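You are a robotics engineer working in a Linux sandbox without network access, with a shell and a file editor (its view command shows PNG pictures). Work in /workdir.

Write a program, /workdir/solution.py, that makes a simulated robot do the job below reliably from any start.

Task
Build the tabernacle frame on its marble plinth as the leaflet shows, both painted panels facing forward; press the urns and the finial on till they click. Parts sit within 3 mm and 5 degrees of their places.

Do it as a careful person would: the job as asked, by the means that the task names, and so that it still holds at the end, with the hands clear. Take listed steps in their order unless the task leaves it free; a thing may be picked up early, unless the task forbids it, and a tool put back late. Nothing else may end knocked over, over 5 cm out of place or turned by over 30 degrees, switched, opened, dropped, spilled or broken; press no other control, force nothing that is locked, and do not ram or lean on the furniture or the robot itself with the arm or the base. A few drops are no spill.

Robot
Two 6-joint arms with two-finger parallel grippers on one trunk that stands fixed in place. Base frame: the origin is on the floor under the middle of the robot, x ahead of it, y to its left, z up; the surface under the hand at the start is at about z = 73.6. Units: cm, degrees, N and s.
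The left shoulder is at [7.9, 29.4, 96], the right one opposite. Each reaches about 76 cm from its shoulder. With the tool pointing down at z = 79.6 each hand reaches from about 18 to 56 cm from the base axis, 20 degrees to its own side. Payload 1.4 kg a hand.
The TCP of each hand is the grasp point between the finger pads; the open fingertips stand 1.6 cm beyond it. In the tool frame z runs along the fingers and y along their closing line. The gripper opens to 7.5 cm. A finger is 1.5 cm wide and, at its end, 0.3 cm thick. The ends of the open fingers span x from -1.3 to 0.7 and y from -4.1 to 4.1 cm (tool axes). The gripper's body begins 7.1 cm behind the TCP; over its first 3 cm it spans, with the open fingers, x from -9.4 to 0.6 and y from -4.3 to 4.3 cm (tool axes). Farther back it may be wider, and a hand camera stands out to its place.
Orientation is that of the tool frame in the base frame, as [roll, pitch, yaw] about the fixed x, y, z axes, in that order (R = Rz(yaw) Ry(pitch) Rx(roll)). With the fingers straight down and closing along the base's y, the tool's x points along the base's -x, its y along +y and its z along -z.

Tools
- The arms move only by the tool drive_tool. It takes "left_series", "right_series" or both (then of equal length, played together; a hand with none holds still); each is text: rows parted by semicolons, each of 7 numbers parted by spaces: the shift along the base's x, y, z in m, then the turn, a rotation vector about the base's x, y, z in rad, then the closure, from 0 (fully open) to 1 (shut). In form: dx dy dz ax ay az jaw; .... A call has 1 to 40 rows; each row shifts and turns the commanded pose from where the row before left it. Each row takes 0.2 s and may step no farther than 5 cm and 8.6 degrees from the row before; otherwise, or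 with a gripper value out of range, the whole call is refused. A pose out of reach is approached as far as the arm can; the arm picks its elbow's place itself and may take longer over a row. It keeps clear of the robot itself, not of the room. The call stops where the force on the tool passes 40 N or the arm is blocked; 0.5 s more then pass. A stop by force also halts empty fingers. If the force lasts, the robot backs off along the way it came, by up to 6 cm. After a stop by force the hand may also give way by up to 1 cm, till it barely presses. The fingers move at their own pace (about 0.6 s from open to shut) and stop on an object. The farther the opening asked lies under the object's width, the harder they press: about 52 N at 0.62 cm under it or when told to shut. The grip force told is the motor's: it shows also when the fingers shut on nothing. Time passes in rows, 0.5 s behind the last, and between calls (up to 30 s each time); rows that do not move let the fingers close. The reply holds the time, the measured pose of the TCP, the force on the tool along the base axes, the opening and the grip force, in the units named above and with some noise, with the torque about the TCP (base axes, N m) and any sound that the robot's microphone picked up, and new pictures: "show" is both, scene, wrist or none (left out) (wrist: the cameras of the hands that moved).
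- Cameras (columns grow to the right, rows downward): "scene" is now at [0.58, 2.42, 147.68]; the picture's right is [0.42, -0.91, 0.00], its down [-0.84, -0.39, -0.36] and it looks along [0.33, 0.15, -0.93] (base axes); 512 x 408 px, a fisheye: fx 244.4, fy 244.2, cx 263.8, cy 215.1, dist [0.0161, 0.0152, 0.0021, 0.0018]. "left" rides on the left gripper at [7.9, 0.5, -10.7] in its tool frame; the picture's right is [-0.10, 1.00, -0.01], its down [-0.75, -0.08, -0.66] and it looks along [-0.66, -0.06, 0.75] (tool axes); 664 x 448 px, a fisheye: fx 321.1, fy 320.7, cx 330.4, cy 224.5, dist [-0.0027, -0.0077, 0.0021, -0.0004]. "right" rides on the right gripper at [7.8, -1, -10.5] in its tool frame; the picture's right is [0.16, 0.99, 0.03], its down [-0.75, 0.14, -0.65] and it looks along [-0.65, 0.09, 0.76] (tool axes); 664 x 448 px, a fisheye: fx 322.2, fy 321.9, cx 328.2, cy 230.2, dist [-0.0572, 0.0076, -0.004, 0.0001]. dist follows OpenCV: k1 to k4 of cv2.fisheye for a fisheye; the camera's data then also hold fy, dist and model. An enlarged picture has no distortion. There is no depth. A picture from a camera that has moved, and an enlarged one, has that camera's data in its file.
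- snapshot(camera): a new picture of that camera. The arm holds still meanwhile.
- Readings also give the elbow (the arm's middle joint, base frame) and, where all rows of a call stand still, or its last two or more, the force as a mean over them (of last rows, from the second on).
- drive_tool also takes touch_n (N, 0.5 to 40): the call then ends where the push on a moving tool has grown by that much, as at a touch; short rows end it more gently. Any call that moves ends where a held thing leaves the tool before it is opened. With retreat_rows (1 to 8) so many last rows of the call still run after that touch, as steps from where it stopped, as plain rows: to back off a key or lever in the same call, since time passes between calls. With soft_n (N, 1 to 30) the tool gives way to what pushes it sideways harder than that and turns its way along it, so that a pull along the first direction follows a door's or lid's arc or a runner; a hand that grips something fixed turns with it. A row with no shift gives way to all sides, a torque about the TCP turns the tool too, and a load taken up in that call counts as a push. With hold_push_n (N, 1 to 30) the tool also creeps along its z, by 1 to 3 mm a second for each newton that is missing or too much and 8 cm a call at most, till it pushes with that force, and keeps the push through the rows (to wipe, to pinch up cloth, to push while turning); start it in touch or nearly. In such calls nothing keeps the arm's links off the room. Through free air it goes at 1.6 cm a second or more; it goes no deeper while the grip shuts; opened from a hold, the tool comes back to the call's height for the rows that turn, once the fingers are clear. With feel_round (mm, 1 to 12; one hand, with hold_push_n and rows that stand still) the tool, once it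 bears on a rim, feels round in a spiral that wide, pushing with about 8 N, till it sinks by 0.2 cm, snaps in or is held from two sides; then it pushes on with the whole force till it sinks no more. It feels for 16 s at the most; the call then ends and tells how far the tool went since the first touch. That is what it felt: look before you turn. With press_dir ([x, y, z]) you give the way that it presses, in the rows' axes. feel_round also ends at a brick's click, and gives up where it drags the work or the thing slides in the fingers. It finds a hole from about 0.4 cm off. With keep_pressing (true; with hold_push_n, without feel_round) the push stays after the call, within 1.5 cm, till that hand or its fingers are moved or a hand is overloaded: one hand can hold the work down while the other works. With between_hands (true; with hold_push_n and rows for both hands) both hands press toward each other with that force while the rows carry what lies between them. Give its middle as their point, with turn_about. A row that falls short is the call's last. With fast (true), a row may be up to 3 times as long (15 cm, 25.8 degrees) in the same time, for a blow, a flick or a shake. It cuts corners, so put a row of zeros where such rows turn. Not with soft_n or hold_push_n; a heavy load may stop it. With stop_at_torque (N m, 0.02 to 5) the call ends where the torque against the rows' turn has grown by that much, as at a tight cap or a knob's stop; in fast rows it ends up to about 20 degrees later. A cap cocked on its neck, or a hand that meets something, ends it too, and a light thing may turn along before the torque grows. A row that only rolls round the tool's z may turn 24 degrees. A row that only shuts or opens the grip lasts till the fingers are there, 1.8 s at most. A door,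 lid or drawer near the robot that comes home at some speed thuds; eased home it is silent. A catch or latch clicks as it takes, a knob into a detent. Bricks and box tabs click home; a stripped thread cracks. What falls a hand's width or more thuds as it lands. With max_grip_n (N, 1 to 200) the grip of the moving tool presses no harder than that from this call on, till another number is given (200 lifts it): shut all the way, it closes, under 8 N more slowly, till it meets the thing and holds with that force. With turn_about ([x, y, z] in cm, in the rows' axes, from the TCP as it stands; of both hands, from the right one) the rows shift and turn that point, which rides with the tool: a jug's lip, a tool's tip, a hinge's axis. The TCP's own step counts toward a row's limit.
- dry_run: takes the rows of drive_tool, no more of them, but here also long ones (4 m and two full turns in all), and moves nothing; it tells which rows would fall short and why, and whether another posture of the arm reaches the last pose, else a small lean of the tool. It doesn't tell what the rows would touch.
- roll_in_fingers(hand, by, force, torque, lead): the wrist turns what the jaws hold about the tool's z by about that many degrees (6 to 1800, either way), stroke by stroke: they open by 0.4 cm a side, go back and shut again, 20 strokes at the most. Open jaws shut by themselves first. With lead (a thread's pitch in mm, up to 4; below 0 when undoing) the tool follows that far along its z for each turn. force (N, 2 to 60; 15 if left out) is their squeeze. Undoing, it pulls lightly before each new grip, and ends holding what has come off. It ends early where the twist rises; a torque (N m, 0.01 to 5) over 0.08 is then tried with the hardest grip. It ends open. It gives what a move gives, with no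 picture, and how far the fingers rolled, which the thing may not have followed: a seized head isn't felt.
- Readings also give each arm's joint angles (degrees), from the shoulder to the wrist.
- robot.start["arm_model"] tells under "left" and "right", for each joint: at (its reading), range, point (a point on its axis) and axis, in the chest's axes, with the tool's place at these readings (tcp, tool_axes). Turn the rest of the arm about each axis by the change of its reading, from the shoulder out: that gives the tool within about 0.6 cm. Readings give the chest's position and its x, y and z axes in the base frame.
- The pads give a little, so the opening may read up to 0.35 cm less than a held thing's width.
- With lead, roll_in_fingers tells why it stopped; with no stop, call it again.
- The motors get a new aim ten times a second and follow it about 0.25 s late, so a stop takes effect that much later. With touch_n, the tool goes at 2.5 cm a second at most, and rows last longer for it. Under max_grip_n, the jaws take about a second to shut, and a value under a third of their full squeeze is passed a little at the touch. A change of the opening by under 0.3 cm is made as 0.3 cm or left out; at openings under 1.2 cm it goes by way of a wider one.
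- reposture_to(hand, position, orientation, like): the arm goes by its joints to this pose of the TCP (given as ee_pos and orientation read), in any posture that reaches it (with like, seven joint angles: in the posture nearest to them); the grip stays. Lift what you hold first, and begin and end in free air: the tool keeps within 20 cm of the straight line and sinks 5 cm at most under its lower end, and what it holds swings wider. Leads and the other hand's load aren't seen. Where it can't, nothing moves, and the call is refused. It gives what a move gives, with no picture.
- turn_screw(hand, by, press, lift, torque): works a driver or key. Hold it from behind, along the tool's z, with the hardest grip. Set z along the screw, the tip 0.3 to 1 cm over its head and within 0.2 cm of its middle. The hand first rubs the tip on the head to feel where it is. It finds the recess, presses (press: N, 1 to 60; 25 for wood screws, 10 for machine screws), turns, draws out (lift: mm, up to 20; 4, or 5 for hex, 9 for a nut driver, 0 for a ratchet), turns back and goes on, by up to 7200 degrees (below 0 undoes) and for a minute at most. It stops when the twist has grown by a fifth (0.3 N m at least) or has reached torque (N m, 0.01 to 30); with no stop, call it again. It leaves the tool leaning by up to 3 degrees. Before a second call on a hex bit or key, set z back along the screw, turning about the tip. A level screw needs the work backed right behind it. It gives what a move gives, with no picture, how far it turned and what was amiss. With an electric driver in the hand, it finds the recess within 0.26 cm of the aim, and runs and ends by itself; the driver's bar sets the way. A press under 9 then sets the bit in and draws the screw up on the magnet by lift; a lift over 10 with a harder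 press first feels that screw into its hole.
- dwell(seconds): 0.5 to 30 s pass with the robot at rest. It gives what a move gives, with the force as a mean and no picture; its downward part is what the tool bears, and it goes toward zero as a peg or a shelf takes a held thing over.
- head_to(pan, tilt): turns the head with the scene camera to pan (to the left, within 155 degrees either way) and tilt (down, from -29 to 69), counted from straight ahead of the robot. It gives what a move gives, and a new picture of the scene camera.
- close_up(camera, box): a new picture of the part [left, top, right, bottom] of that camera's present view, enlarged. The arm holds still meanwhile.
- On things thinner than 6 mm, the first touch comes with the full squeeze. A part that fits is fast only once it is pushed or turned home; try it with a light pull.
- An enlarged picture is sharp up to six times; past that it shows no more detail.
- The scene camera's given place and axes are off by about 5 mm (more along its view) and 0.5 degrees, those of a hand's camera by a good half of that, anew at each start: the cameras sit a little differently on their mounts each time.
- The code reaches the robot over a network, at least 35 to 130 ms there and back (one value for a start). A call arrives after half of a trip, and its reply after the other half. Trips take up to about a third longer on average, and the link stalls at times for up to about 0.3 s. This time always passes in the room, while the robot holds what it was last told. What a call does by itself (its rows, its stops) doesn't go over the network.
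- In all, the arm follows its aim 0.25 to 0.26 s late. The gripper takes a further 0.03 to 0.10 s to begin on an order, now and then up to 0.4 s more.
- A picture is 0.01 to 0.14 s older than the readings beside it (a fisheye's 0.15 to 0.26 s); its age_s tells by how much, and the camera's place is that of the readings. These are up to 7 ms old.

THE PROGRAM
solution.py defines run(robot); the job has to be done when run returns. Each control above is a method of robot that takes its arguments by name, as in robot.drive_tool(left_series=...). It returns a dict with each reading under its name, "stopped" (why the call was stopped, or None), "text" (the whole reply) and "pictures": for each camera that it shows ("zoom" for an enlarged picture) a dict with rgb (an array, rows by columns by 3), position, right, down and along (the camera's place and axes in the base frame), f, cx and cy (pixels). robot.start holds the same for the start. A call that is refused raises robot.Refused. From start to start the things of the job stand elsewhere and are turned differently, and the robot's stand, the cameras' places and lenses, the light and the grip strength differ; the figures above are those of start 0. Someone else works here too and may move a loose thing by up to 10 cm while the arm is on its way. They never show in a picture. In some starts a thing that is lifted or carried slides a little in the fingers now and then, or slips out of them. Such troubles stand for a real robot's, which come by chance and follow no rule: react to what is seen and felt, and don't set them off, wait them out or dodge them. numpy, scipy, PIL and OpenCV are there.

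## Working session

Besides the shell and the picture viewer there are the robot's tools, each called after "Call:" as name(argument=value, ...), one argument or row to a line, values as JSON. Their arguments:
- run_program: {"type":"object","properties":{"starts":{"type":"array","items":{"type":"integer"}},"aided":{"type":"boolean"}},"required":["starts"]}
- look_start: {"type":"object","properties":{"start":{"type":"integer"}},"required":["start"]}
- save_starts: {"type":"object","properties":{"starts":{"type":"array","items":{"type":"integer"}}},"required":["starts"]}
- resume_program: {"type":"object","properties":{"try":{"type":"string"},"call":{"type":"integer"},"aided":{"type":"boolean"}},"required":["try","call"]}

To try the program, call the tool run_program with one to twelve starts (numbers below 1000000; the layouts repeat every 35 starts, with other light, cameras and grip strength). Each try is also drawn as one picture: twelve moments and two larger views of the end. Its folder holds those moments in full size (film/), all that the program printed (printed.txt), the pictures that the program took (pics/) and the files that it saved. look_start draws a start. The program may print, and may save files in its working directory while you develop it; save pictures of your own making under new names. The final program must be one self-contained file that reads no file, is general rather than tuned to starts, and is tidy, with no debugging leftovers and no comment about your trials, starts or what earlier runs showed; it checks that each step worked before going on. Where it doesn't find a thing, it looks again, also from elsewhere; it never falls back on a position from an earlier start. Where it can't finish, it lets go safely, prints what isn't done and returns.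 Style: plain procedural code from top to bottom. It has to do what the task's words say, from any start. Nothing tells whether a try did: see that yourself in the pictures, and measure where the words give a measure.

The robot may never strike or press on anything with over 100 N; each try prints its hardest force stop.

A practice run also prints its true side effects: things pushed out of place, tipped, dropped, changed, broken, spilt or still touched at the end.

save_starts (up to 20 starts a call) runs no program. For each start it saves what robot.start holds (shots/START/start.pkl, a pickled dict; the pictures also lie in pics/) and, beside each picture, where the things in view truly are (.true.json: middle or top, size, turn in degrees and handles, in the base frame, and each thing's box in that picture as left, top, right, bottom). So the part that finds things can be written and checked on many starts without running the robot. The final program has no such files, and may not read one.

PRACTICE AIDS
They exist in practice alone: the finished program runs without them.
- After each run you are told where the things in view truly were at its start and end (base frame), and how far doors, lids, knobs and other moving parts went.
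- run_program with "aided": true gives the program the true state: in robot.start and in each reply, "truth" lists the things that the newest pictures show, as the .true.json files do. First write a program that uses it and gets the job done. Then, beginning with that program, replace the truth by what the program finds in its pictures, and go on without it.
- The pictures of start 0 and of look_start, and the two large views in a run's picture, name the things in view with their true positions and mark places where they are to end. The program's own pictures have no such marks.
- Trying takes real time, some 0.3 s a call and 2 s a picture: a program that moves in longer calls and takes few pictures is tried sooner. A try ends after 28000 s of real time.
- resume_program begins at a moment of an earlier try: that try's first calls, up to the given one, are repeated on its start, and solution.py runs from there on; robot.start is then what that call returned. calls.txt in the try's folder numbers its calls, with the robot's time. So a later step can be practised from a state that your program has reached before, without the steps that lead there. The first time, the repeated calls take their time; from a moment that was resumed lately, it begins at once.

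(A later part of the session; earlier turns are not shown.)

```bash
cd /workdir && cat src/90_run.py src/82_stock.py
```

```text
# ---------------------------------------------------------------- the job

def open_seats(world):
    taken = [part['seat'] for part in frame_parts(world)]
    return [seat for step in STEPS for seat in step if seat not in taken]


def unpressed(world):
    return [part for part in frame_parts(world) if part['kind'] in PRESSED and not part.get('clicked')]


def to_press(world):
    return [part for part in unpressed(world) if part.get('presses', 0) < 4]


def advance(world, seat):
    """Make one carry toward filling a seat. A tool pose counts among the failures till its step has worked."""
    kind = seat[0]
    parts = loose_parts(world, kind)
    if not parts or 'plinth' in missing_kinds(world):
        raise Setback('the %s is not in sight' % ('plinth' if parts else kind))
    if kind in PANELS and not parts[0].get('faced'):
        check_face(world, parts[0])
    move = plan_rescue(world) or plan_step(world, seat)
    park(world, other_arm(world, move['arm']))
    world['failures'].append(move['tool'])
    if pick_up(world, move):
        world['failures'][-1] = move['place'] @ move['grip']
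        if move['final']:
            seat_part(world, move['arm'], move['place'], seat)
        else:
            set_down(world, move['arm'], move['place'])
    world['failures'].pop()


def free_hands(world):
    """Put down what a hand still holds, and open and raise a hand that has shut on something else or on nothing."""
    for arm in world['arms']:
        if arm['opening'] == 0:
            glide(world, arm, tool_pose(arm))
            if arm['held'] and arm['width'] > SHUT:
                lift(world, arm, 2.5)
                see_held(world, arm, look(world, arm))
                put_away(world, arm)
            else:
                world['parts'] = without(world['parts'], arm['held'])
                let_go(world, arm)


def attempt(step, *arguments):
    """Do a step, and tell whether it worked."""
    try:
        step(*arguments)
    except (Setback, ValueError) as why:
        print('Setback:', why)
        return False
    return True


def carry_on(world, unsure):
    if unsure:
        free_hands(world)
        take_stock(world)
    if to_press(world):
        press_home(world, to_press(world)[0])
    elif open_seats(world):
        advance(world, open_seats(world)[0])


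def work_left(world):
    return 2 * len(open_seats(world)) + len(to_press(world))


def build(world):
    """Fill the seats in the leaflet's order. After a setback and at the end, see how things stand."""
    least_left, fruitless, unsure = work_left(world), 0, bool(missing_kinds(world))
    while fruitless < 22:
        last_look = not work_left(world)
        unsure = not attempt(carry_on, world, unsure or last_look)
        if last_look and not unsure and not work_left(world):
            return
        fruitless = 0 if work_left(world) < least_left else fruitless + 1 + unsure
        least_left = min(work_left(world), least_left)


def withdraw(world):
    """Leave the hands empty and clear of the work."""
    any(attempt(free_hands, world) for _ in range(3))
    for arm in world['arms']:
        if arm['held']:
            attempt(touch_down, world, arm, (tool_pose(arm) - world['table']['pose'])[2, 3])
        any(attempt(park, world, arm) for _ in range(2))


def run(robot):
    world = {'robot': robot, 'arms': [make_arm(robot.start, name) for name in ('left', 'right')], 'parts': [],
             'ghosts': [], 'failures': [], 'rearward': X, 'chance': np.random.default_rng(0)}
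    raised = all(attempt(follow, world, arm, [arm['joints'], PARKED]) for arm in world['arms'])
    if raised and any(attempt(get_bearings, world, pan) for pan in (5, -3, 13)):
        build(world)
        withdraw(world)
    undone = ['the %s is not in place' % seat[0] for seat in open_seats(world)]
    undone += ['the %s has not clicked on' % part['kind'] for part in unpressed(world)]
    print('Not done: ' + '; '.join(undone) if undone else 'The frame is built.')

# ---------------------------------------------------------------- keeping track of the parts

CLOSE_FIT = (0.3, 0.2, 0.15, 0.1, 0.06, 0.04)
ROUGH_LEVEL = 74.5


def frame_parts(world):
    return [part for part in world['parts'] if 'seat' in part]


def the_plinth(world):
    """The plinth, with its front taken to be the long side that is nearer to the robot."""
    for plinth in loose_parts(world, 'plinth'):
        plinth['seat'] = ('plinth', 0, 0, 0)
        if plinth['pose'][:3, 1] @ world['rearward'] < 0:
            plinth['pose'] = plinth['pose'] @ turn(180 * Z)
        world['rearward'] = plinth['pose'][:3, 1]
    return next(part for part in world['parts'] if part['kind'] == 'plinth')


def seat_pose(world, seat):
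    return the_plinth(world)['pose'] @ shift(world['scale'] * (seat[1] * X + seat[2] * Z))


def see_frame(world, view, things, spreads=CLOSE_FIT[2:]):
    """Refit what is built so far as one; tells whether the view bears it out."""
    frame = frame_parts(world)
    free = freedom(frame, middle_of(the_plinth(world)), [spreads[0], spreads[0], 0.001], [0.01, 0.01, 4 * spreads[0]])
    fit([view], frame, things, [free], spreads)
    matched, shown = agreement([view], frame, things)
    return matched > 0.5 or shown < 100


def still_there(world, view, part):
    """Refit a loose part, widely only where that fits clearly better; tells whether the view bears it out."""
    before, tried = part['pose'], []
    for doubt, handicap in ((0.2, 0), (1, 0.1)):
        part['pose'] = before
        fit([view], [part], blockers(world), [resting_freedom(world, part, doubt)], CLOSE_FIT)
        matched, shown = agreement([view], [part], blockers(world))
        tried.append((matched - handicap, shown, part['pose']))
    matched, shown, part['pose'] = best(tried)
    if likeness(world, [view], part, without(blockers(world), part)) > 0.4 or (matched > 0.75 and shown > 15):
        return True
    part['pose'] = before
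    return False


def forget(world, part):
    world['parts'], world['ghosts'] = without(world['parts'], part), world['ghosts'] + [part]


def forget_gone(world, view, parts):
    """Forget those of the parts that a view shows not to be there, but keep clear of their places for a while."""
    for part in sorted(parts, key=lambda part: length(middle_of(part) - eye_of(view))):
        matched, shown = agreement([view], [part], blockers(world))
        if shown > 25 and matched < 0.55 and not still_there(world, view, part):
            forget(world, part)


def follow_mat(world, view):
    """Should the mat have slid, move all that is on it along."""
    mat, things = world['mat'], blockers(world)
    trial = dict(mat)
    fit([view], [trial], without(things, mat), [freedom([trial], mat['pose'][:3, 3], [3, 3, 0.001], [0.001, 0.001, 4])],
        np.geomspace(2.5, 0.05, 14))
    if agreement([view], [trial], without(things, mat))[0] > agreement([view], [mat], without(things, mat))[0] + 0.1:
        move_along(world['parts'] + [mat, world['racks'], world['easel']], trial['pose'] @ inverse(mat['pose']))


def take_stock(world):
    """With the arms out of the way, forget the parts that are not where they were, and find them anew."""
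    for arm in world['arms']:
        park(world, arm)
    view = survey(world, world['mat']['pose'][2, 3])
    follow_mat(world, view)
    frame = sorted(frame_parts(world), key=lambda part: part['seat'][2])
    if frame and not see_frame(world, view, blockers(world), CLOSE_FIT):
        for reach, yaws in ((12, range(-90, 90, 4)), (2, range(-4, 5))):
            slide_into_line(view, frame, without(blockers(world), *frame), reach, yaws)
        see_frame(world, view, blockers(world), CLOSE_FIT)
    forget_gone(world, view, world['parts'])
    world['parts'], world['ghosts'] = loose_parts(world) if 'plinth' in missing_kinds(world) else world['parts'], []
    find_parts(world, view)
    search(world, view)


def search(world, view):
    """Look with the hands for missing parts, first where the scene camera cannot see."""
    spots = moved(world['mat']['pose'], world['scale'] * np.mgrid[-52:53:2, -26:17:2, 1:2].reshape(3, -1).T)
    spots = spots[gaps(table(spots, 0), world['parts'] + world['fixtures'], 2) > 1]
    wanted = np.ones(len(spots))
    wanted[visible(view, spots, blockers(world))] = 0.02
    for _ in range(6):
        if not missing_kinds(world):
            break
        together = cdist(spots, spots) < 7
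        group = np.flatnonzero(together[(together @ wanted).argmax()])
        group = group[wanted[group] > wanted[group].max() / 2]

        def slant(joints, eyes):
            return angle(eyes - spots[group].mean(0), Z) / 20 + world['chance'].uniform(0, 1, len(eyes))

        options = [(*viewpoint(world, arm, spots[group], (24, 32), slant, 3), arm) for arm in world['arms']]
        _, joints, arm = min(options, key=lambda option: option[0])
        wanted[group] *= 0.5
        if joints is not None:
            park(world, other_arm(world, arm))
            travel(world, arm, joints)
            view = look(world, arm)
            find_parts(world, view)
            wanted[visible(view, spots, blockers(world))] *= 0.3


def painted_side(world, view, panel):
    """Above 0 where a view bears out which side of a panel is painted, below 0 where it shows the reverse."""
    paint_maps(world, view)
    votes = 0
    for sense in (1, -1):
        trial = dict(panel, pose=panel['pose'] @ turn(90 * (1 - sense) * Z))
        points, paints = seen_skin(view, trial, blockers(world))
        yellowness = sample(view['tones'], project(view, points[paints != GOLD]))[:, 2] - view['camera']['grey'][1]
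        votes += sense * np.clip((0.12 - yellowness) / 0.2, -1, 1).sum()
    return votes


def check_face(world, panel):
    """Look at a panel's face to be sure which side is painted."""
    spot = moved(panel['pose'], 0.85 * panel['shape']['size'][2] * Z)
    points = spot + np.outer((-3, 0, 3), panel['pose'][:3, 0])

    def slant(joints, eyes):
        return world['chance'].uniform(0, 1, len(eyes)) + 8 * (1 - np.abs(unit(eyes - spot) @ panel['pose'][:3, 1]))

    options = [(*viewpoint(world, arm, points, (22, 30), slant, 3, [panel]), arm) for arm in world['arms']]
    _, joints, arm = min(options, key=lambda option: option[0])
    if joints is not None:
        park(world, other_arm(world, arm))
        travel(world, arm, joints)
        view = look(world, arm)
        votes = painted_side(world, view, panel)
        panel['pose'] = panel['pose'] @ turn(180 * (votes < 0) * Z)
        panel['faced'] = abs(votes) > 15 and still_there(world, view, panel)
    if not panel.get('faced'):
        raise Setback('the painted side of the %s is not clear' % panel['kind'])


def get_bearings(world, pan):
    """With the arms raised, find the mat and the parts, and learn the arms' errors."""
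    robot = world['robot']
    picture = robot.head_to(pan=pan, tilt=62)['pictures']['scene']
    world['parts'], world['scene'] = [], {'pose': camera_pose(picture), 'grey': np.zeros(2, np.float32)}
    world['overview'] = make_view(picture, world['scene'])
    view = survey(world, ROUGH_LEVEL)
    if not find_mat(world, view, ROUGH_LEVEL):
        raise Setback('the mat is not in sight')
    find_parts(world, view)
    for arm in world['arms']:
        arm['sightings'] = []
        locate_hand(world, arm, robot.start['pictures'][arm['name']])
        try:
            learn_arm(world, arm)
        finally:
            park(world, arm)
    learn_scale(world)
    eye = world['arms'][0]['mount'][:3, 3]
    world['grips'] = {kind: grips(kind, world['shapes'][kind], world['scale'], eye) for kind in PINCHES}
```

```bash
cd /workdir && cat src/65_move.py; cat src/00_head.py
```

```text
# ---------------------------------------------------------------- moving

PARKED = np.array([16.0, -35, 75, 50, 90, 0])
CM_PER_DEGREE = np.array([0.8, 0.8, 0.7, 0.4, 0.3, 0.2])


class Setback(Exception):
    """A step did not work; the message says why."""


def other_arm(world, arm):
    return without(world['arms'], arm)[0]


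def present_balls(arm):
    return arm_balls(arm, arm['joints'], arm['width'])


def robot_balls(world):
    return np.vstack([present_balls(arm) for arm in world['arms']])


def obstacles(world, *ignored):
    return without(blockers(world) + world['room'] + world['ghosts'], *ignored)


def arm_gaps(arm, balls, things, most):
    """The distance of each ball beyond the shoulder from the things; the camera's also from its own arm."""
    found = gaps(balls[:, 3:], things, most)
    to_camera = length(balls[:, :15, :3] - balls[:, -1:, :3]) - balls[:, :15, 3] - balls[:, -1:, 3]
    found[:, -1] = np.minimum(found[:, -1], to_camera.min(1))
    return found


def clearance(world, arm, joints, most):
    held = arm['held']
    balls = arm_balls(arm, joints, max(arm['width'], arm['opening']))
    if held:
        points = np.vstack([held['shape']['edges'][::5, :3], held['shape']['skin'][::13, :3]])
        load = placed_balls(true_links(arm, joints)[-1] @ held['in_hand'], table(points, 0.1))
        balls = np.concatenate([balls[:, :-1], load, balls[:, -1:]], 1)
    return np.minimum(arm_gaps(arm, balls, obstacles(world, held), most).min(1),
                      ball_gaps(balls, present_balls(other_arm(world, arm)), most + 2).min(1) - 2)


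def waypoints(world, arm, ends):
    """Joint angles that a path might pass: back and up from its ends, then at random ever wider around it."""
    tools, chance, count = true_links(arm, ends)[-1], world['chance'], 500
    retreats = np.vstack([shift(up * Z) @ tools @ shift(-back * Z) for back in (0, 3, 7, 13) for up in (0, 3, 7, 13)])
    scattered = ends[0] + np.clip(chance.uniform(-0.3, 1.3, (count, 1)), 0, 1) * (ends[1] - ends[0])
    scattered += chance.normal(size=(count, 6)) * np.linspace(2, 25, count)[:, None] / np.sqrt(CM_PER_DEGREE)
    joints = np.clip(np.vstack([joints_for(arm, retreats[2:])[0], scattered]),
                     np.maximum(arm['limits'][:, 0] + 3, [-90, -90, arm['crook'] + 25, -90, 20, -180]),
                     np.minimum(arm['limits'][:, 1] - 3, [120, 120, 170, 81, 160, 180]))
    return joints[wrist_reach(arm, joints) > 7]


def joint_distances(first, second):
    return cdist(np.atleast_2d(first) * CM_PER_DEGREE, np.atleast_2d(second) * CM_PER_DEGREE)


def joint_line(a, b):
    return np.linspace(a, b, int(joint_distances(a, b)[0, 0] / 1.2) + 3)


def shortest_path(world, arm, nodes, free):
    """A short way from the first node to the second that is free throughout and keeps the hand low."""
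    heights = link_poses(arm, nodes)[-1][:, 2, 3] - world['mat']['pose'][2, 3]
    costs, checked = (joint_distances(nodes, nodes) + 5) * (1 + np.add.outer(heights, heights) / 100), set()
    for _ in range(len(nodes)):
        total, before = dijkstra(costs, indices=0, return_predecessors=True)
        if np.isinf(total[1]):
            break
        route = [1]
        while route[0]:
            route.insert(0, before[route[0]])
        for a, b in (pair for pair in zip(route, route[1:]) if pair not in checked):
            if not free(joint_line(nodes[a], nodes[b])).all():
                costs[a, b] = costs[b, a] = 0
                break
            checked.add((a, b))
        else:
            return list(nodes[route])
    return None


def winding_path(ends, nodes, free):
    """Any free way between the ends, found by growing a tree of routes from each toward the nodes."""
    trees = [[[end]] for end in ends]

    def grow(tree, node):
        route = tree[joint_distances([route[-1] for route in tree], node).argmin()]
        line = joint_line(route[-1], node)
        count = np.append(free(line), False).argmin()
        tree.append(route + [node if count == len(line) else line[count * 2 // 3]])
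        return count == len(line)

    for node, side in itertools.product(nodes, (0, 1)):
        grow(trees[side], node)
        if grow(trees[1 - side], trees[side][-1][-1]):
            route, kept = trees[0][-1] + trees[1][-1][-2::-1], [0]
            while kept[-1] < len(route) - 1:
                kept.append(max(k for k in range(kept[-1] + 1, len(route))
                                if k == kept[-1] + 1 or free(joint_line(route[kept[-1]], route[k])).all()))
            return [route[k] for k in kept]
    return None


def plan_path(world, arm, goal, wanted):
    """Joint angles that lead to the goal, with the wanted margin to everything or as much of it as can be had."""
    ends = np.array([arm['joints'], goal])
    at_ends = clearance(world, arm, ends, wanted + 1) - 0.15
    for margin in (wanted, 1.8, 1, 0.4):

        def free(joints):
            needed = (at_ends + margin / 15 * joint_distances(joints, ends)).min(1)
            return clearance(world, arm, joints, margin + 0.1) >= np.minimum(needed, margin)

        nodes = waypoints(world, arm, ends)
        nodes = nodes[free(nodes)]
        path = shortest_path(world, arm, np.vstack([ends, nodes[:120]]), free) or winding_path(ends, nodes, free)
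        if path:
            return path
    raise Setback('no clear way for the %s arm' % arm['name'])


def wrist_reach(arm, joints):
    links = link_poses(arm, joints)
    return dot(links[4][..., :3, 3] - arm['foot'], links[0][..., :3, 0])


def between(start, end, shares):
    offset, twist = (end - start)[:3, 3], turn_between(start, end)
    return [shift(share * offset) @ turn(share * twist, start[:3, 3]) @ start for share in shares]


def short_steps(start, end):
    """The way between two readings, in steps that one row may take."""
    count = int(max(length((end - start)[:3, 3]) / 4.9, length(turn_between(start, end)) / 8.5)) + 1
    poses = between(start, end, np.linspace(0, 1, count + 1))
    return list(zip(poses, poses[1:]))


def series(steps, opening):
    rows = [[*(b - a)[:3, 3] / 100, *np.radians(turn_between(a, b)), 1 - opening / FULL_OPENING] for a, b in steps]
    return '; '.join(' '.join('%.6f' % value for value in row) for row in rows)


def drive(world, arm, readings, touching=False, **options):
    """Command the arm so that, unhindered, it would give these readings.

    The arm's aim is the reading that its command stands for; after a move in free air that is the actual one.
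    """
    robot = world['robot']
    steps = [step for a, b in zip([arm['aim'], *readings], readings) for step in short_steps(a, b)]
    for some in (steps[first:first + 40] for first in range(0, len(steps), 40)):
        try:
            reply = robot.drive_tool(**{arm['name'] + '_series': series(some, arm['opening'])}, **options)
        except robot.Refused as why:
            raise Setback('a move of the %s arm was refused: %s' % (arm['name'], why))
        for each in world['arms']:
            read_arm(each, reply)
        sound = re.search('heard:.*(snap|click|pop)', reply['text'])
        if sound and arm['pressed']:
            arm['pressed']['clicked'] = sound[1] != 'pop'
        end, cut_short = some[-1][1], reply['stopped'] or 'out of reach' in reply['text']
        astray = not touching and length((end - arm['read'])[:3, 3]) > (2 if cut_short else 4.5)
        arm['aim'] = end if (touching or astray) and not cut_short else arm['read']
        if reply['stopped'] or astray:
            raise Setback('the %s arm was %s' % (arm['name'], reply['stopped'] or 'held up'))


def eased(readings_at, stride, paces=np.ones(9)):
    """Readings along a way given as a function of 0 to 1, with a gentle start and end; paces below 1 slow it."""
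    marks = np.linspace(0, 1, len(paces))
    rough = readings_at(marks)
    rows = np.cumsum([0] + [max(length((b - a)[:3, 3]) / stride, length(turn_between(a, b)) / 7, 1e-6) / pace
                            for a, b, pace in zip(rough, rough[1:], np.minimum(paces[1:], paces[:-1]))])
    time = np.linspace(0, 1, int(1.5 * rows[-1]) + 3)[1:]
    return list(readings_at(np.interp(time * time * (3 - 2 * time), rows / rows[-1], marks)))


def follow(world, arm, path):
    """Move by the joints; as they lag unevenly, go slowly where things are near."""
    readings = []
    for a, b in zip(path, path[1:]):
        paces = np.maximum(clearance(world, arm, joint_line(a, b), 6) / 6, 0.33) if 'room' in world else np.ones(9)
        readings += eased(lambda shares: link_poses(arm, a + shares[:, None] * (b - a))[-1],
                          3 if arm['held'] else 4.4, paces)
    drive(world, arm, readings + readings[-1:])


def travel(world, arm, goal, margin=3):
    arm['trim'] = np.eye(4)
    if np.abs(goal - arm['joints']).max() > 1.5:
        follow(world, arm, plan_path(world, arm, goal, margin))


def travel_to(world, arm, tool):
    arm['trim'] = np.eye(4)
    travel(world, arm, joints_for(arm, tool)[0])


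def park(world, arm):
    if np.abs(PARKED - arm['joints']).max() > 6:
        travel(world, arm, PARKED)


def readings_for(arm, tools):
    joints, room = joints_for(arm, np.array([tool_pose(arm), *tools]))
    if room[1:].min() < min(room[0], 0) - 2:
        raise Setback('the %s arm cannot reach that far' % arm['name'])
    return link_poses(arm, joints[1:] + arm['joints'] - joints[0])[-1]


def glide(world, arm, tool, stride=1.5, touching=False):
    """Move the tool on a straight line."""
    start, end = arm['aim'], readings_for(arm, [tool])[0]
    drive(world, arm, eased(lambda shares: between(start, end, shares), stride) + [end, end], touching)


def home_in(world, arm, tool, within):
    """Go to a nearby pose, and make up for what the joints' friction leaves."""
    misses = [(tool - tool_pose(arm))[:3, 3]]
    while length(misses[-1]) > within and len(misses) < (5 if length(misses[-1]) > 0.5 else 4):
        glide(world, arm, tool)
        misses.append((tool - tool_pose(arm))[:3, 3])
        before, after = length(misses[-2]), misses[-1] @ unit(misses[-2])
        if len(misses) > 2 and min(before, after) > max(0.8, 0.6 * before):
            arm['aim'] = shift(sum(misses[1:])) @ arm['aim']
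            glide(world, arm, tool_pose(arm))
            raise Setback('the %s hand is held up' % arm['name'])


def swoop(world, arm, tool, aside):
    """Rise to one side, then come straight down to a pose; from there the tool goes on downward without swerving."""
    across, roll = unit(np.cross(Z, tool[:3, 3] - arm['foot'])), -2 * arm['side'] * np.sign(arm['joints'][5] - 45)
    top = shift(2 * Z + aside + np.copysign(0.6, across @ aside + 1e-6) * across) @ tool @ turn(roll * Z)
    rising = [shift(aside + height * Z) @ tool for height in (0.3, 1)]
    sinking = [shift(height * Z + np.clip(height - 0.45, 0, 0.8) * aside) @ tool
               for height in (2, 1.7, 1.3, 0.9, 0.55, 0.3, 0.1, 0, 0)]
    drive(world, arm, readings_for(arm, rising + [top, top] + sinking))


def wiggle(world, arm, tool):
    """Shake the tool about a pose in a narrowing spiral."""
    offsets = np.linspace(0.5, 0, 13)[:, None] * np.resize(compass(4), (13, 3))
    drive(world, arm, readings_for(arm, [shift(offset) @ tool for offset in [*offsets, 0 * Z]]), touching=True)


def set_opening(world, arm, opening, **options):
    arm['opening'] = float(np.clip(opening, 0, FULL_OPENING))
    drive(world, arm, [arm['aim']] * 3, **options)
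"""Build the tabernacle frame on its plinth with two soft arms.

Lengths are in cm and angles in degrees. A pose is a 4 x 4 matrix in the base frame.
"""
import itertools
import re

import cv2
import numpy as np
from scipy import ndimage
from scipy.optimize import least_squares
from scipy.sparse.csgraph import dijkstra
from scipy.spatial import ConvexHull, cKDTree
from scipy.spatial.distance import cdist
from scipy.spatial.transform import Rotation
```

```bash
cd /workdir && cat src/60_arm.py src/25_kit.py; cat exp/dbg.py exp/e3.py
```

```text
# ---------------------------------------------------------------- arms
# An arm's true pose differs from its readings. The model of that difference has 23 numbers: shift and turn
# of the foot, six joint offsets, four sags, shift and turn of the camera's mount, and reach lost at full stretch.
# What the latest picture shows beyond that model is the trim, which holds till the arm travels on.

ERROR_SPREAD = np.repeat([2.5, 1.5, 3.0, 0.4, 0.3, 0.4, 0.5], [3, 3, 6, 4, 3, 3, 1])
STIFFNESS = np.repeat([122, 17.5], 3)  # N cm per degree
FULL_OPENING = 7.5


def make_arm(start, name):
    model = start['arm_model'][name]
    real = length(np.array(model['axis'])) > 0.5
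    point, axis, at = (np.array(model[key])[real] for key in ('point', 'axis', 'at'))
    tool_axes = np.array(model['tool_axes'])
    upper, fore = point[2] - point[1], point[3] - point[2]
    drop = point[4] - point[3] - dot(point[4] - point[3], axis[4]) * axis[4]
    arm = {'name': name, 'side': np.sign(axis[0][2]), 'limits': np.array(model['range'])[real],
           'foot': np.array([*point[0][:2], point[1][2]]) + start['chest position'],
           'links': [length((point[1] - point[0])[:2]), length(upper), length(fore), length(drop)],
           'crook': at[2] - angle(upper, fore), 'tip': tool_axes @ (model['tcp'] - point[3] - drop),
           'errors': 0 * ERROR_SPREAD, 'trim': np.eye(4), 'sightings': [], 'held': None, 'pressed': None,
           'opening': FULL_OPENING, 'grey': np.zeros(2, np.float32)}
    read_arm(arm, start)
    arm['aim'] = arm['read']
    arm['mount'] = inverse(arm['read']) @ camera_pose(start['pictures'][name])
    return arm


def read_arm(arm, reply):
    name = arm['name']
    axes = Rotation.from_euler('xyz', reply[name + '_orientation'], degrees=True).as_matrix()
    arm['read'] = pose(axes, reply[name + '_ee_pos'])
    arm['joints'] = solve_joints(arm, arm['read'])[0]
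    arm['width'] = reply[name + '_grip_width']
    arm['force'] = np.array(reply.get(name + '_mean force', reply[name + '_wrist_force']))
    carry_along(arm)


def carry_along(arm):
    if arm['held']:
        arm['held']['pose'] = tool_pose(arm) @ arm['held']['in_hand']


def hinge(offset, axis, degrees):
    """Poses that shift and then turn about a coordinate axis, one for each angle."""
    matrix = np.tile(shift(offset), np.shape(degrees) + (1, 1))
    i, j = (axis + 1) % 3, (axis + 2) % 3
    matrix[..., i, i] = matrix[..., j, j] = np.cos(np.radians(degrees))
    matrix[..., j, i] = np.sin(np.radians(degrees))
    matrix[..., i, j] = -matrix[..., j, i]
    return matrix


def link_poses(arm, joints):
    """Poses of the six links and of the tool, as the readings would give them."""
    (out, upper, fore, drop), side, q = arm['links'], arm['side'], np.moveaxis(joints, -1, 0)
    steps = [hinge(arm['foot'], 2, side * q[0]), hinge(out * X, 1, q[1]), hinge(upper * Z, 1, q[2] - arm['crook']),
             hinge(fore * Z, 1, q[3] + arm['crook']), hinge(drop * Z, 0, side * (q[4] - 90)),
             hinge(0 * Z, 2, side * q[5]), shift(arm['tip'])]
    return list(itertools.accumulate(steps, np.matmul))


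def solve_joints(arm, tools):
    """Joint angles at which the readings give these tool poses, and the cosine of the elbow's bend."""
    (out, upper, fore, drop), side = arm['links'], arm['side']
    x, z = tools[..., :3, 0], tools[..., :3, 2]
    wrist = tools[..., :3, 3] - tools[..., :3, :3] @ arm['tip'] - arm['foot']
    radial = unit(wrist * [1, 1, 0])
    swing = np.arcsin(np.clip(dot(z, np.cross(Z, radial)), -1, 1))
    pitch = np.pi - np.arctan2(dot(z, radial), -z[..., 2])
    far, high = dot(wrist, radial) - out - drop * np.sin(pitch), wrist[..., 2] - drop * np.cos(pitch)
    stretch = (far ** 2 + high ** 2 - upper ** 2 - fore ** 2) / (2 * upper * fore)
    bend = np.arccos(np.clip(stretch, -1, 1))
    shoulder = np.arctan2(far, high) - np.arctan2(fore * np.sin(bend), upper + fore * np.cos(bend))
    elbow = bend + np.radians(arm['crook'])
    unrolled = radial * np.cos(pitch)[..., None] - Z * np.sin(pitch)[..., None]
    roll = np.arctan2(dot(np.cross(unrolled, x), z), dot(unrolled, x))
    joints = [side * np.radians(heading(radial)), shoulder, elbow, pitch - shoulder - elbow,
              np.pi / 2 - side * swing, side * roll]
    return np.degrees(np.stack(joints, -1)), stretch


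def joint_errors(arm, joints, errors):
    links = link_poses(arm, joints)
    weight = links[5][..., :3, 3] + 4 * links[5][..., :3, 2]
    wrong = np.zeros(np.shape(joints)) + errors[6:12]
    for k, axis, lever in ((1, 1, 30), (2, 1, 30), (3, 1, 12), (4, 0, 12)):
        torque = np.cross(weight - links[k][..., :3, 3], -Z)
        wrong[..., k] += errors[11 + k] * dot(torque, links[k][..., :3, axis]) / lever
    return wrong


def foot_error(arm, errors):
    return arm['trim'] @ shift(errors[:3]) @ turn(errors[3:6], arm['foot'])


def least_bend(joints, errors):
    """A foot that seems to stand forward lends a straight arm no reach: the elbow seems to keep this much bend."""
    lost = (0.48 * errors[9] + errors[22]) * np.cos(np.radians(joints[..., 0]))
    return 22.6 * np.sqrt(np.maximum(lost, 1e-6))


def with_bend(arm, joints, bend):
    return joints + np.multiply.outer(bend + arm['crook'] - joints[..., 2], [0, -0.5, 1, -0.5, 0, 0])


def true_links(arm, joints, errors=None):
    errors = arm['errors'] if errors is None else errors
    foot, least = foot_error(arm, errors), least_bend(joints, errors)
    bend = np.maximum(joints[..., 2] - arm['crook'], least / np.sqrt(2))
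    seeming = with_bend(arm, joints, np.hypot(bend, least ** 2 / bend / 2))
    return [foot @ link for link in link_poses(arm, seeming + joint_errors(arm, joints, errors))]


def true_mount(arm, errors=None):
    errors = arm['errors'] if errors is None else errors
    return arm['mount'] @ shift(errors[16:19]) @ turn(errors[19:22])


def tool_pose(arm):
    return true_links(arm, arm['joints'])[-1]


def joints_for(arm, tools):
    """Joint readings that truly put the tool at these poses, and the degrees left to the nearest limit."""
    joints, stretch = solve_joints(arm, inverse(foot_error(arm, arm['errors'])) @ tools)
    joints = joints - joint_errors(arm, joints - arm['errors'][6:12], arm['errors'])
    seeming, least = np.maximum(joints[..., 2] - arm['crook'], 0), least_bend(joints, arm['errors'])
    spare = np.sqrt(np.maximum(seeming ** 2 - least ** 2, 0))
    joints = with_bend(arm, joints, (np.hypot(seeming, least) + spare) / 2)
    room = np.minimum(joints - arm['limits'][:, 0], arm['limits'][:, 1] - joints).min(-1)
    return joints, np.where(stretch < 1, np.minimum(room, spare - 8), -90)


def overdrive(arm, joints, points, force=-Z):
    """Degrees by which the joints' command must lead for a point of the hand to exert a force."""
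    torques = [dot(np.cross(points - link[..., :3, 3], force), link[..., :3, axis]) * (1 if axis == 1 else arm['side'])
               for link, axis in zip(true_links(arm, joints), (2, 1, 1, 1, 0, 2))]
    return np.stack(torques, -1) / STIFFNESS


def misfits(arm, errors, sightings):
    """How far the model's camera poses lie from those that the pictures gave, in units of their noise.

    Sightings from much the same posture count as one.
    """
    seen, joints, weights = (np.array([s[key] for s in sightings]) for key in ('pose', 'joints', 'weight'))
    model = true_links(arm, joints, errors)[-1] @ true_mount(arm, errors)
    turns = Rotation.from_matrix(seen[:, :3, :3] @ model[:, :3, :3].transpose(0, 2, 1)).as_rotvec()
    misses = np.einsum('nij,nj->ni', weights, np.hstack([seen[:, :3, 3] - model[:, :3, 3], turns]))
    discount = (1 + dot(misses, misses) / 16) ** 0.3 * np.sqrt((cdist(joints, joints) < 12).sum(1))
    return np.append(misses / discount[:, None], errors / ERROR_SPREAD)


def calibrate(arm):
    arm['trim'] = np.eye(4)
    arm['errors'] = least_squares(lambda errors: misfits(arm, errors, arm['sightings']), arm['errors'],
                                  x_scale=ERROR_SPREAD, ftol=1e-3).x

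# ---------------------------------------------------------------- the kit
# Nominal sizes. Each part's origin is the middle of its foot, x runs along the frame, -y is the front.

ENDS = (-1, 1)
SPAN, URN_SPAN, TENON_SPAN, HOLE = 7.5, 8.3, 3.4, 0.44


def peg(foot, top, x=0.0):
    return turned([(0.4, foot), (0.4, top - 0.265), (0.245, top)], PLAIN, x)


def painting(wide, forward, foot, top, paint):
    corners = [(-wide / 2, -forward, foot), (wide / 2, -forward, foot), (wide / 2, -forward, top), (-wide / 2, -forward, top)]
    return piece(patches=marking(corners, -Y, paint)['patches'])


def kit_pieces():
    gable = [(6.4, 0), (6.4, 0.7), (1.05, 3.6), (-1.05, 3.6), (-6.4, 0.7), (-6.4, 0)]
    field = [(4.72, 0.63), (0.3, 2.95), (-0.3, 2.95), (-4.72, 0.63)]
    return {
        'plinth': [block(22, 7.5, 0, 2, MARBLE, 0.05), marking(rectangle(10.94, 0.87, 2), Z)]
        + [block(1.25, 1.25, 2, 3.2, PLAIN, 0.12, end * SPAN) for end in ENDS],
        'landscape': [block(10.6, 1, 0, 13.1, GOLD, 0.05), painting(9.6, 0.5, 2.5, 12.6, PLAIN),
                      painting(8.6, 0.5, 10.2, 12.2, SKY)],
        'sill': [block(20.6, 5.2, 0, 1.2, GOLD, 0.1), marking(rectangle(10.84, 1.19, 1.2), Z)]
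        + [bore(HOLE, 1.2, end * SPAN) for end in ENDS] + [bore(HOLE, 0, end * SPAN, -1) for end in ENDS],
        'cornice': [block(21.4, 5.6, 0, 1, GOLD, 0.1)]
        + [block(0.8, 0.8, 1, 1.8, PLAIN, 0.12, end * TENON_SPAN) for end in ENDS]
        + [bore(HOLE, 1, end * URN_SPAN) for end in ENDS] + [bore(HOLE, 0, end * URN_SPAN, -1) for end in ENDS],
        'frieze': [block(19, 3.8, 0, 2.2, BLUE, 0.1)] + [peg(2.2, 4.1, end * URN_SPAN) for end in ENDS]
        + [bore(HOLE, 0, end * SPAN, -1) for end in ENDS] + [painting(19, end * 1.9, 0, 2.2, PLAIN) for end in ENDS],
        'pediment': [prism([(x, 1.2, z) for x, z in gable], -2.4 * Y, GOLD, 0.08), peg(3.6, 4.5)]
        + [marking([(x, end * 1.21, z) for x, z in field], end * Y, BLUE) for end in ENDS],
        'apron': [block(10.8, 0.8, 0, 3.55, GOLD, 0.05), painting(10.4, 0.4, 0.2, 3.35, BLUE)],
        'column': [turned([(1.06, 0), (0.92, 9.2)], RED), peg(9.2, 11.7), bore(HOLE, 0, up=-1)],
        'pedestal': [block(3.8, 3.8, 0, 3, BLUE, 0.1), peg(3, 5)]
        + [marking([1.91 * n + 1.5 * Z + 1.15 * v for v in (Z, np.cross(Z, n), -Z, np.cross(n, Z))], n, GOLD)
           for n in compass(4)],
        'capital': [turned([(1.03, 0), (1.03, 0.82)], GOLD), block(3, 3, 0.82, 1.6, GOLD, 0.08),
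                    bore(HOLE, 1.6), bore(HOLE, 0, up=-1)],
        'base': [turned([(1.52, 0), (1.52, 0.77), (1.3, 0.91), (1.42, 1.23), (1.28, 1.6)], GOLD), peg(1.6, 2.5),
                 bore(HOLE, 0, up=-1)],
        'urn': [turned([(1.04, 0), (1.04, 0.91), (0.85, 1.2), (1.19, 1.9), (1.19, 2.58), (0.69, 2.89), (0.27, 3.5)],
                       GOLD), bore(0.4, 0, up=-1)],
        'finial': [turned([(0.91, 0), (0.91, 0.97), (1, 1.4), (0.86, 2.09), (0.19, 2.97)], RED), bore(0.4, 0, up=-1)],
    }


# How many there are of each kind, and in how many turns about z it looks the same (0: round).
COUNT = dict(plinth=1, landscape=1, sill=1, cornice=1, frieze=1, pediment=1, apron=1,
             column=2, pedestal=2, capital=2, base=2, urn=2, finial=1)
FOLDS = dict(plinth=2, landscape=1, sill=2, cornice=2, frieze=2, pediment=2, apron=1,
             column=0, pedestal=4, capital=4, base=0, urn=0, finial=0)

# The turns from upright in which each kind can rest, the likeliest first.
RESTS = dict(plinth=[0 * X], landscape=[0 * X, 90 * X, -90 * X], sill=[0 * X, 180 * X, 90 * X],
             cornice=[0 * X, 90 * X, 162 * X], frieze=[0 * X, 90 * X], pediment=[0 * X, 90 * X],
             apron=[0 * X, 90 * X, -90 * X], column=[0 * X, 91 * Y], pedestal=[0 * X, 90 * Y],
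             capital=[0 * X, 180 * Y, 90 * Y], base=[0 * X, 92 * Y, 139 * Y], urn=[86 * Y, 0 * X],
             finial=[86 * Y, 0 * X])

MAT_SIZE, MAT_THICKNESS, MAT_BORDER = np.array([105.7, 53.7]), 0.83, 0.5


def mat_pieces():
    racks = [block(1.31, 0.74, 0, high, PLAIN, 0, x + i * span, y + j * gap)
             for x, y, span, gap, high in ((0, 3.03, 4, 0.84, 1), (32.95, 3.52, 3.8, 0.93, 1.6))
             for i in ENDS for j in ENDS]
    studs = [block(0.6, 0.6, 0, 0.65, PLAIN, 0.15, x, -4.73) for x in (27.47, 34.45)]
    border = marking(rectangle(*MAT_SIZE - 2 * MAT_BORDER, 0), Z)
    return [block(*MAT_SIZE, -MAT_THICKNESS, 0, PLAIN), border], racks + studs


def bulk(*boxes):
    """A shape that only hides and collides, from boxes given by their ranges in x, y and z."""
    return shape([piece([np.array(list(itertools.product(*box)), float) for box in boxes])])


def furnish(world):
    """Build the shapes at the world's scale, and put the fixtures where the mat is."""
    scale, mat, at = world['scale'], world['mat'], world['mat']['pose']
    world['shapes'] = {kind: shape(pieces, scale) for kind, pieces in kit_pieces().items()}
    for part in world['parts']:
        part['shape'] = world['shapes'][part['kind']]
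    mat['shape'], racks = (shape(pieces, scale) for pieces in mat_pieces())
    mat['shape']['edges'] = mat['shape']['edges'][::7]
    world['racks'] = {'shape': racks, 'pose': at}
    wedge = [(x, y, z) for x in (-21.1, 21.1) for y, z in ((-0.2, 0), (16.5, 0), (14.8, 26.6), (16.5, 26.6))]
    world['easel'] = {'shape': shape([piece([np.array(wedge)])]), 'pose': at @ shift(7.2 * scale * Y)}
    crossbar = {'shape': bulk(((-10, 17), (-43, 43), (78, 86.3))), 'pose': np.eye(4)}
    world['fixtures'] = [world['racks'], world['easel'], crossbar]
    world['table'] = {'shape': bulk(((-150, 150), (-45, 90), (-20, -MAT_THICKNESS * scale))), 'pose': at}
    left, rear, right = -MAT_SIZE[0] * scale / 2 - 10, MAT_SIZE[1] * scale / 2 + 4, world['wall'] * scale
    beyond = [((right, 150), (-120, 60), (-20, 150)), ((-100, 100), (rear, 90), (-20, 150)),
              ((-150, left), (0, 60), (-20, 40)), ((-150, left), (-45, 0), (-20, 4))]
    mast = {'shape': bulk(((-14, 0), (-6, 6), (80, 160)), ((-14, 7), (-9, 9), (138, 160))), 'pose': np.eye(4)}
    world['room'] = [world['table'], mast] + [{'shape': bulk(box), 'pose': at} for box in beyond]


def rescale(world, ratio):
    """Grow the world about the scene camera, which sees no difference."""
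    eye = world['scene']['pose'][:3, 3]
    for item in world['parts'] + [world['mat']] + [seen for arm in world['arms'] for seen in arm['sightings']]:
        item['pose'] = shift((ratio - 1) * (item['pose'][:3, 3] - eye)) @ item['pose']
    world['scale'] *= ratio
    furnish(world)


def blockers(world):
    return world['parts'] + world['fixtures'] + [world['mat']]


def beyond_mat(world, points):
    """How far outside the mat's ends and its long sides the points lie."""
    return np.abs(moved(inverse(world['mat']['pose']), points)[..., :2]) - MAT_SIZE * world['scale'] / 2


def settled(world, form, axes, place):
    """The pose of a shape let down with its middle over a place, till it touches the mat or the table."""
    at = pose(axes, place - axes @ form['middle'])
    points = moved(at, np.vstack([form['corners'], form['skin'][:, :3]]))
    floor = world['mat']['pose'][2, 3] - MAT_THICKNESS * world['scale'] * (beyond_mat(world, points).max(1) > 0)
    return shift((floor - points[:, 2]).max() * Z) @ at
# ---- development hooks (not part of the final program)
import pickle,time,traceback
np.set_printoptions(precision=2,suppress=True,linewidth=200)
LOG=open('log.txt','w');T0=time.time();DBG={'calls':0,'truth':None,'t':0,'world':None}
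def log(*a): print('%4d %4.0fs'%(DBG['calls'],time.time()-T0),*a,file=LOG,flush=True)
class Spy:
    def __init__(s,r): s.r=r;s.start=r.start;s.Refused=r.Refused
    def __getattr__(s,n):
        f=getattr(s.r,n)
        def g(**k):
            o=f(**k);DBG['calls']+=1
            if o.get('truth'): DBG['truth']=o['truth']
            if n=='head_to': DBG['truth0']=o.get('truth');DBG['head']=o
            if n=='drive_tool':
                ex=[l for l in o['text'].split('\n') if l and not l.startswith(('t:','left_','right_','chest','head','left joints allow','right joints allow','truth','stops so far'))]
                DBG['text']=[l[:150] for l in o['text'].split('\n') if 'joints allow' in l] if DBG.get('verbose') else ''
                if ex or o['stopped']: log('   !',o['stopped'],[e[:200] for e in ex])
            return o
        return g
def dump(world,name):
    w={k:v for k,v in world.items() if k not in('robot','grips','shapes','fixtures','racks','easel','room','table')};w['overview']={k:v for k,v in w['overview'].items() if k not in('rgb','tones')}
    ps=w['parts']+[w['mat']];sh=[p.pop('shape') for p in ps]
    pickle.dump((w,DBG.get('truth0') if name[0]=='w' else DBG['truth'],DBG['calls']),open(name+'.pkl','wb'))
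    for p,s in zip(ps,sh): p['shape']=s
_locate_hand=locate_hand
def locate_hand(world,arm,picture,ignored=()):
    DBG['world']=world
    if 'grips' in world: dump(world,'k%04d'%DBG['calls'])
    arm['trim']=np.eye(4);q=solve_joints(arm,camera_pose(picture)@inverse(arm['mount']))[0];E=true_links(arm,q)[-1]@true_mount(arm)
    v=_locate_hand(world,arm,picture,ignored)
    log('  look',arm['name'],q.round(),'m%.2f'%v['matched'],'d%.2f a%.2f'%(length(eye_of(v)-E[:3,3]),length(turn_between(E,v['camera']['pose']))))
    return v
_mosaic=mosaic
def mosaic(tiles,*k):
    if 'tiles' not in DBG: DBG['tiles']=1;pickle.dump((DBG['head'],tiles),open('survey.pkl','wb'))
    return _mosaic(tiles,*k)
def restore(robot,path):
    w,DBG['truth0'],DBG['calls']=pickle.load(open('/workdir/runs/'+path+'.pkl','rb'))
    w['robot']=Spy(robot);w.setdefault('ghosts',[]);w.setdefault('failures',[]);furnish(w);w['grips']={k:grips(k,w['shapes'][k],w['scale'],np.array([7.9,0,-10.6])) for k in PINCHES};DBG['world']=w;DBG['tiles']=1
    for a in w['arms']: read_arm(a,robot.start);a['aim']=a['read'];a.setdefault('pressed',None)
    return w
def shot(view,things,name):
    if isinstance(view,list): return [shot(v,things,name+'_s'*k) for k,v in enumerate(view)]
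    im=np.ascontiguousarray(np.clip(view['rgb']-30,0,255).astype(np.uint8)[...,::-1])
    for t in things:
        p,_,w,_=seen_contour(view,t,blockers(DBG['world']))
        for u,k in zip(project(view,p),w): cv2.circle(im,tuple(np.round(u*8).astype(int)),4,(0,255,0) if k>.5 else (255,0,255),-1,cv2.LINE_AA,3)
    cv2.imwrite('o%04d_%s.jpg'%(DBG['calls'],name),im[::-1,::-1] if view['dist'] is not None else im)
_see_held=see_held
def see_held(world,arm,view,*a):
    p=arm['held'];h=p['in_hand'];m=-1
    try: m=_see_held(world,arm,view,*a)
    finally: d=p['in_hand']@inverse(h);log('  held',p['kind'],'m%.2f'%m,d[:3,3],turn_between(np.eye(4),d),'w',arm['width'])
    return m
def truth_of(kind):
    return [(t['centre'],t['yaw'],t['tilt'],t['foot_top_z']) for t in DBG['truth'] or [] if kind in t['name']]
_pick_up=pick_up
def pick_up(w,mv):
    log('==',mv['part']['kind'],'%.0f'%mv['cost'],mv['arm']['name'],mv['final'],'w%.1f tilt %.0f %.0f'%(mv['width'],angle(mv['tool'][:3,2],-Z),angle((mv['place']@mv['grip'])[:3,2],-Z)));return _pick_up(w,mv)
_advance=advance
def advance(w,seat):
    dump(w,'w%04d'%DBG['calls']);log('dump',seat[0]);return _advance(w,seat)
import builtins
def print(*a,**k):
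    if 'file' not in k:
        log('>>',*a)
        if isinstance(a[-1],ValueError): log('>> CRASH',traceback.format_exc())
    else: builtins.print(*a,**k)
_find_parts=find_parts
def find_parts(w,view):
    n=len(w['parts']);m=missing_kinds(w);_find_parts(w,view)
    log('  find',m if len(m)<6 else len(m),[(p['kind'],round(float(p['score']),2),round(angle(p['pose'][:3,2],Z))) for p in w['parts'][n:]][-6:],'missing',missing_kinds(w));shot(view,w['parts'],'find')
_press_home=press_home
def press_home(w,p):
    dump(w,'w%04d'%DBG['calls']);log('dump press',p['kind']);return _press_home(w,p)
_drive=drive
def drive(w,arm,readings,touching=False,**o):
    a0=arm['aim']
    try: return _drive(w,arm,readings,touching,**o)
    finally: log('      d',arm['name'][0],'T' if touching else 'F',len(readings),(readings[-1]-a0)[:3,3],'miss',(arm['read']-readings[-1])[:3,3],'%.1f'%length(turn_between(readings[-1],arm['read'])),arm['force'].round(),arm['joints'].round(),DBG.get('text',''))
RESUME=None
_run=run
def run(robot):
    if RESUME:
        w=restore(robot,RESUME);build(w);withdraw(w)
    else: _run(Spy(robot));w=DBG['world']
    log('open',open_seats(w))
    dump(w,'w%04d'%DBG['calls'])
STOP=None
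_work_left=work_left
def carry_on(w,unsure,_c=carry_on):
    if STOP and open_seats(w)[0][0]==STOP: raise Stop()
    _c(w,unsure)
class Stop(Exception): pass
def build(w,_b=build):
    try: _b(w)
    except Stop: pass
_get_bearings=get_bearings
def get_bearings(w,*a): DBG['world']=w;return _get_bearings(w,*a)
```

```bash
cd /workdir/tools && cat lg.sh; bash lg.sh 043_start120 280 420
```

```text
# lg.sh RUN from to [all]
f=/workdir/runs/$1/log.txt
if [ -n "$4" ]; then awk -v a=$2 -v b=$3 '$1>=a && $1<=b' $f | cut -c1-5,11-200; else awk -v a=$2 -v b=$3 '$1>=a && $1<=b' $f | grep -v -e '  d [lr] ' -e '  views' | cut -c1-5,11-200; fi
 283    look left [ -8.  66.  43.  67.  69. -81.] m0.84 d0.11 a0.14
 284    held sill m0.98 [0.04 0.04 0.04] [0.2  0.15 0.02] w 4.84
 286    look left [ 21.  23. 105.  31.  86. -12.] m0.81 d0.05 a0.10
 287    held sill m0.95 [-0.  0. -0.] [ 0.  0. -0.] w 4.84
 289    look left [ 21.  25. 107.  28.  86. -11.] m0.81 d0.07 a0.13
 290    held sill m0.97 [-0.  0.  0.] [-0. -0. -0.] w 4.84
 292    look left [ 21.  26. 107.  27.  86. -11.] m0.81 d0.04 a0.07
 293    held sill m0.96 [-0.  0.  0.] [-0.  0. -0.] w 4.84
 293      hov [0. 0. 0.] [-0.09  0.02 -0.2 ] [ 0.3  0.1 -0. ] sight -33
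 294      low 1.10 [ 0.04 -0.02  1.16] [ 0.3  0.  -0.1] [-0.  1.  1.]
 295      low 0.36 [ 0.04 -0.04  0.47] [ 0.3  0.  -0.1] [-0.  0.  1.]
 296      low -0.33 [ 0.1  -0.04 -0.08] [ 0.3 -0.  -0.1] [-0.  0.  3.]
 297      low -0.40 [ 0.11 -0.03 -0.06] [ 0.3 -0.  -0.1] [-0.  0.  2.]
 302    look left [ 21.  22. 108.  29.  86. -12.] m0.83 d0.11 a0.08
 303     seen [0.84 0.23 0.64 0.37] [ 0.03 -0.08  0.  ] [-0.17  0.25  0.04] 1 1
 303  dump base
 303  == base 11 left True w2.9 tilt 0 0
 305    look left [35. 51. 70. 59. 89. 87.] m0.85 d0.13 a0.19
 308    look left [36. 54. 73. 52. 88. 88.] m0.87 d0.06 a0.17
 314    look left [36. 52. 71. 57. 88. 88.] m0.86 d0.03 a0.15
 315    held base m0.89 [-0.06  0.04 -0.05] [-0.1  -0.09 -0.  ] w 2.85
 317    look left [19. 27. 99. 54. 88.  1.] m0.83 d0.04 a0.13
 318    held base m0.91 [-0.  0.  0.] [ 0. -0. -0.] w 2.84
 320    look left [ 19.  28. 101.  50.  88.   1.] m0.85 d0.07 a0.11
 321    held base m0.87 [ 0. -0. -0.] [-0. -0.  0.] w 2.84
 323    look left [ 19.  29. 102.  49.  89.   1.] m0.84 d0.07 a0.14
 324    held base m0.87 [ 0. -0. -0.] [ 0. -0. -0.] w 2.84
 324      hov [0. 0. 0.] [ 0.03 -0.04  0.07] [-0.  -0.3 -0. ] sight -20
 325      low -0.04 [0.   0.03 0.02] [ 0.1 -0.2 -0.1] [-0.  0.  3.]
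 326      low -0.40 [ 0.    0.01 -0.  ] [ 0.1 -0.2 -0.1] [ 1. -0.  4.]
 331    look left [19. 27. 99. 55. 89.  1.] m0.82 d0.06 a0.08
 332     seen [0.57 0.32 0.13 0.37] [-0.02 -0.02 -0.  ] [-0.04 -0.06  0.  ] 1 1
 332  dump base
 333  == base 13 right True w2.9 tilt 40 40
 335    look right [ 30.  51.  78.  10. 103.  16.] m0.85 d0.21 a0.17
 338    look right [ 29.  59.  70.  10. 103.  16.] m0.85 d0.15 a0.15
 346    look right [ 29.  57.  67.  15. 102.  15.] m0.87 d0.07 a0.04
 346    held base m0.86 [-0.04  0.   -0.01] [-0.06 -0.    0.04] w 2.88
 348    look right [44. 48. 69. 19. 89.  0.] m0.86 d0.16 a0.08
 348    held base m0.92 [-0.05 -0.02 -0.02] [ 0.07  0.16 -0.02] w 2.88
 350    look right [44. 50. 71. 16. 89.  0.] m0.89 d0.02 a0.10
 350    held base m0.87 [0. 0. 0.] [-0.  0.  0.] w 2.88
 352    look right [44. 50. 72. 14. 89. -0.] m0.89 d0.06 a0.13
 352    held base m0.84 [0. 0. 0.] [-0.  0. -0.] w 2.88
 352      hov [0. 0. 0.] [-0.15  0.08 -0.  ] [ 0.  -0.2  0.4] sight 46
 354    look right [44. 50. 72. 14. 89.  0.] m0.90 d0.04 a0.15
 354    held base m0.83 [0.03 0.02 0.03] [-0.    0.16 -0.03] w 2.88
 354      hov [0. 0. 0.] [-0.03  0.08 -0.03] [ 0.2  0.4 -0. ] sight 46
 355      low -0.04 [0.05 0.09 0.02] [ 0.3  0.1 -0.1] [2. 2. 1.]
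 356      low -0.40 [ 0.09  0.1  -0.01] [ 0.4  0.  -0.1] [1. 2. 3.]
 360     ! None ['heard: thud']
 361    look right [44. 43. 79. 14. 88. -1.] m0.84 d0.08 a0.19
 362     seen [0.55 0.06 0.11 0.43] [-0.01  0.01  0.01] [-0.09  0.03  0.  ] 1 1
 362  dump column
 362  == column 9 right True w1.8 tilt 40 40
 364    look right [ 16.  30. 105.   2.  85.  -6.] m0.80 d0.06 a0.15
 366    look right [16. 39. 99. -1. 85. -5.] m0.85 d0.07 a0.23
 372    look right [17. 37. 96.  5. 85. -5.] m0.82 d0.05 a0.17
 373    held column m0.97 [ 0.05 -0.   -0.01] [ 0.05 -0.89 -0.04] w 1.74
 375    look right [57. 44. 62. 31. 87. -1.] m0.80 d0.12 a0.08
 375    held column m0.97 [ 0. -0.  0.] [-0. -0. -0.] w 1.74
 377    look right [58. 45. 66. 27. 88. -1.] m0.82 d0.14 a0.19
 377    held column m0.98 [0. 0. 0.] [ 0. -0.  0.] w 1.74
 379    look right [58. 46. 66. 26. 88. -1.] m0.84 d0.14 a0.17
 379    held column m0.98 [0. 0. 0.] [-0. -0. -0.] w 1.74
 379      hov [0. 0. 0.] [-0.06  0.02 -0.07] [-0.3  0.   0.1] sight 61
 380      low 0.05 [-0.04 -0.08  0.04] [-0.2 -0.2  0. ] [1. 2. 1.]
 381      low -0.40 [ 0.01 -0.03 -0.37] [-0.2 -0.2  0. ] [1. 1. 1.]
 386    look right [57. 40. 72. 26. 88. -1.] m0.82 d0.12 a0.18
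 386     seen [0.59 0.27 0.29 0.39] [0.03 0.01 0.01] [-0.12  0.29  0.  ] 1 0
 386  dump column
 386  == column 9 right True w1.8 tilt 40 40
 388    look right [  6.  23. 116.  -1.  83.  -9.] m0.76 d0.07 a0.25
 391    look right [  7.  33. 111.  -6.  84.  -7.] m0.80 d0.06 a0.19
 397    look right [  7.  29. 107.   1.  84.  -7.] m0.76 d0.03 a0.22
 398    held column m0.89 [ 0.01  0.04 -0.05] [-0.35 -1.22  0.29] w 1.71
 400    look right [44. 50. 52. 35. 89. -1.] m0.82 d0.13 a0.10
 401    held column m0.95 [-0.   -0.04 -0.07] [ 0.47 -1.46 -0.37] w 1.71
 403    look right [44. 54. 51. 36. 89.  0.] m0.80 d0.07 a0.04
 404    held column m0.97 [-0. -0.  0.] [-0.  0. -0.] w 1.71
 406    look right [44. 53. 52. 34. 89. -0.] m0.79 d0.12 a0.12
 407    held column m0.96 [-0.  0. -0.] [-0. -0. -0.] w 1.71
 407      hov [0. 0. 0.] [-0.12  0.2   0.01] [ 0.1 -0.   0.3] sight 46
 409    look right [44. 53. 51. 35. 89. -0.] m0.79 d0.11 a0.11
 410    held column m0.95 [-0.  0. -0.] [-0.  0. -0.] w 1.71
 410      hov [0. 0. 0.] [-0.05  0.05  0.08] [-0.2  0.1  0.2] sight 46
 411      low 0.05 [0.05 0.11 0.11] [ 0.1 -0.2  0.2] [4. 4. 1.]
 412      low -0.40 [0.09 0.2  0.11] [ 0.2 -0.3  0.2] [1. 2. 2.]
 417    look right [44. 46. 59. 34. 89. -0.] m0.80 d0.09 a0.06
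 418     seen [0.86 0.63 0.66 0.64] [0.03 0.09 0.01] [-0.2   0.21 -0.  ] 1 1
 418  dump landscape
```

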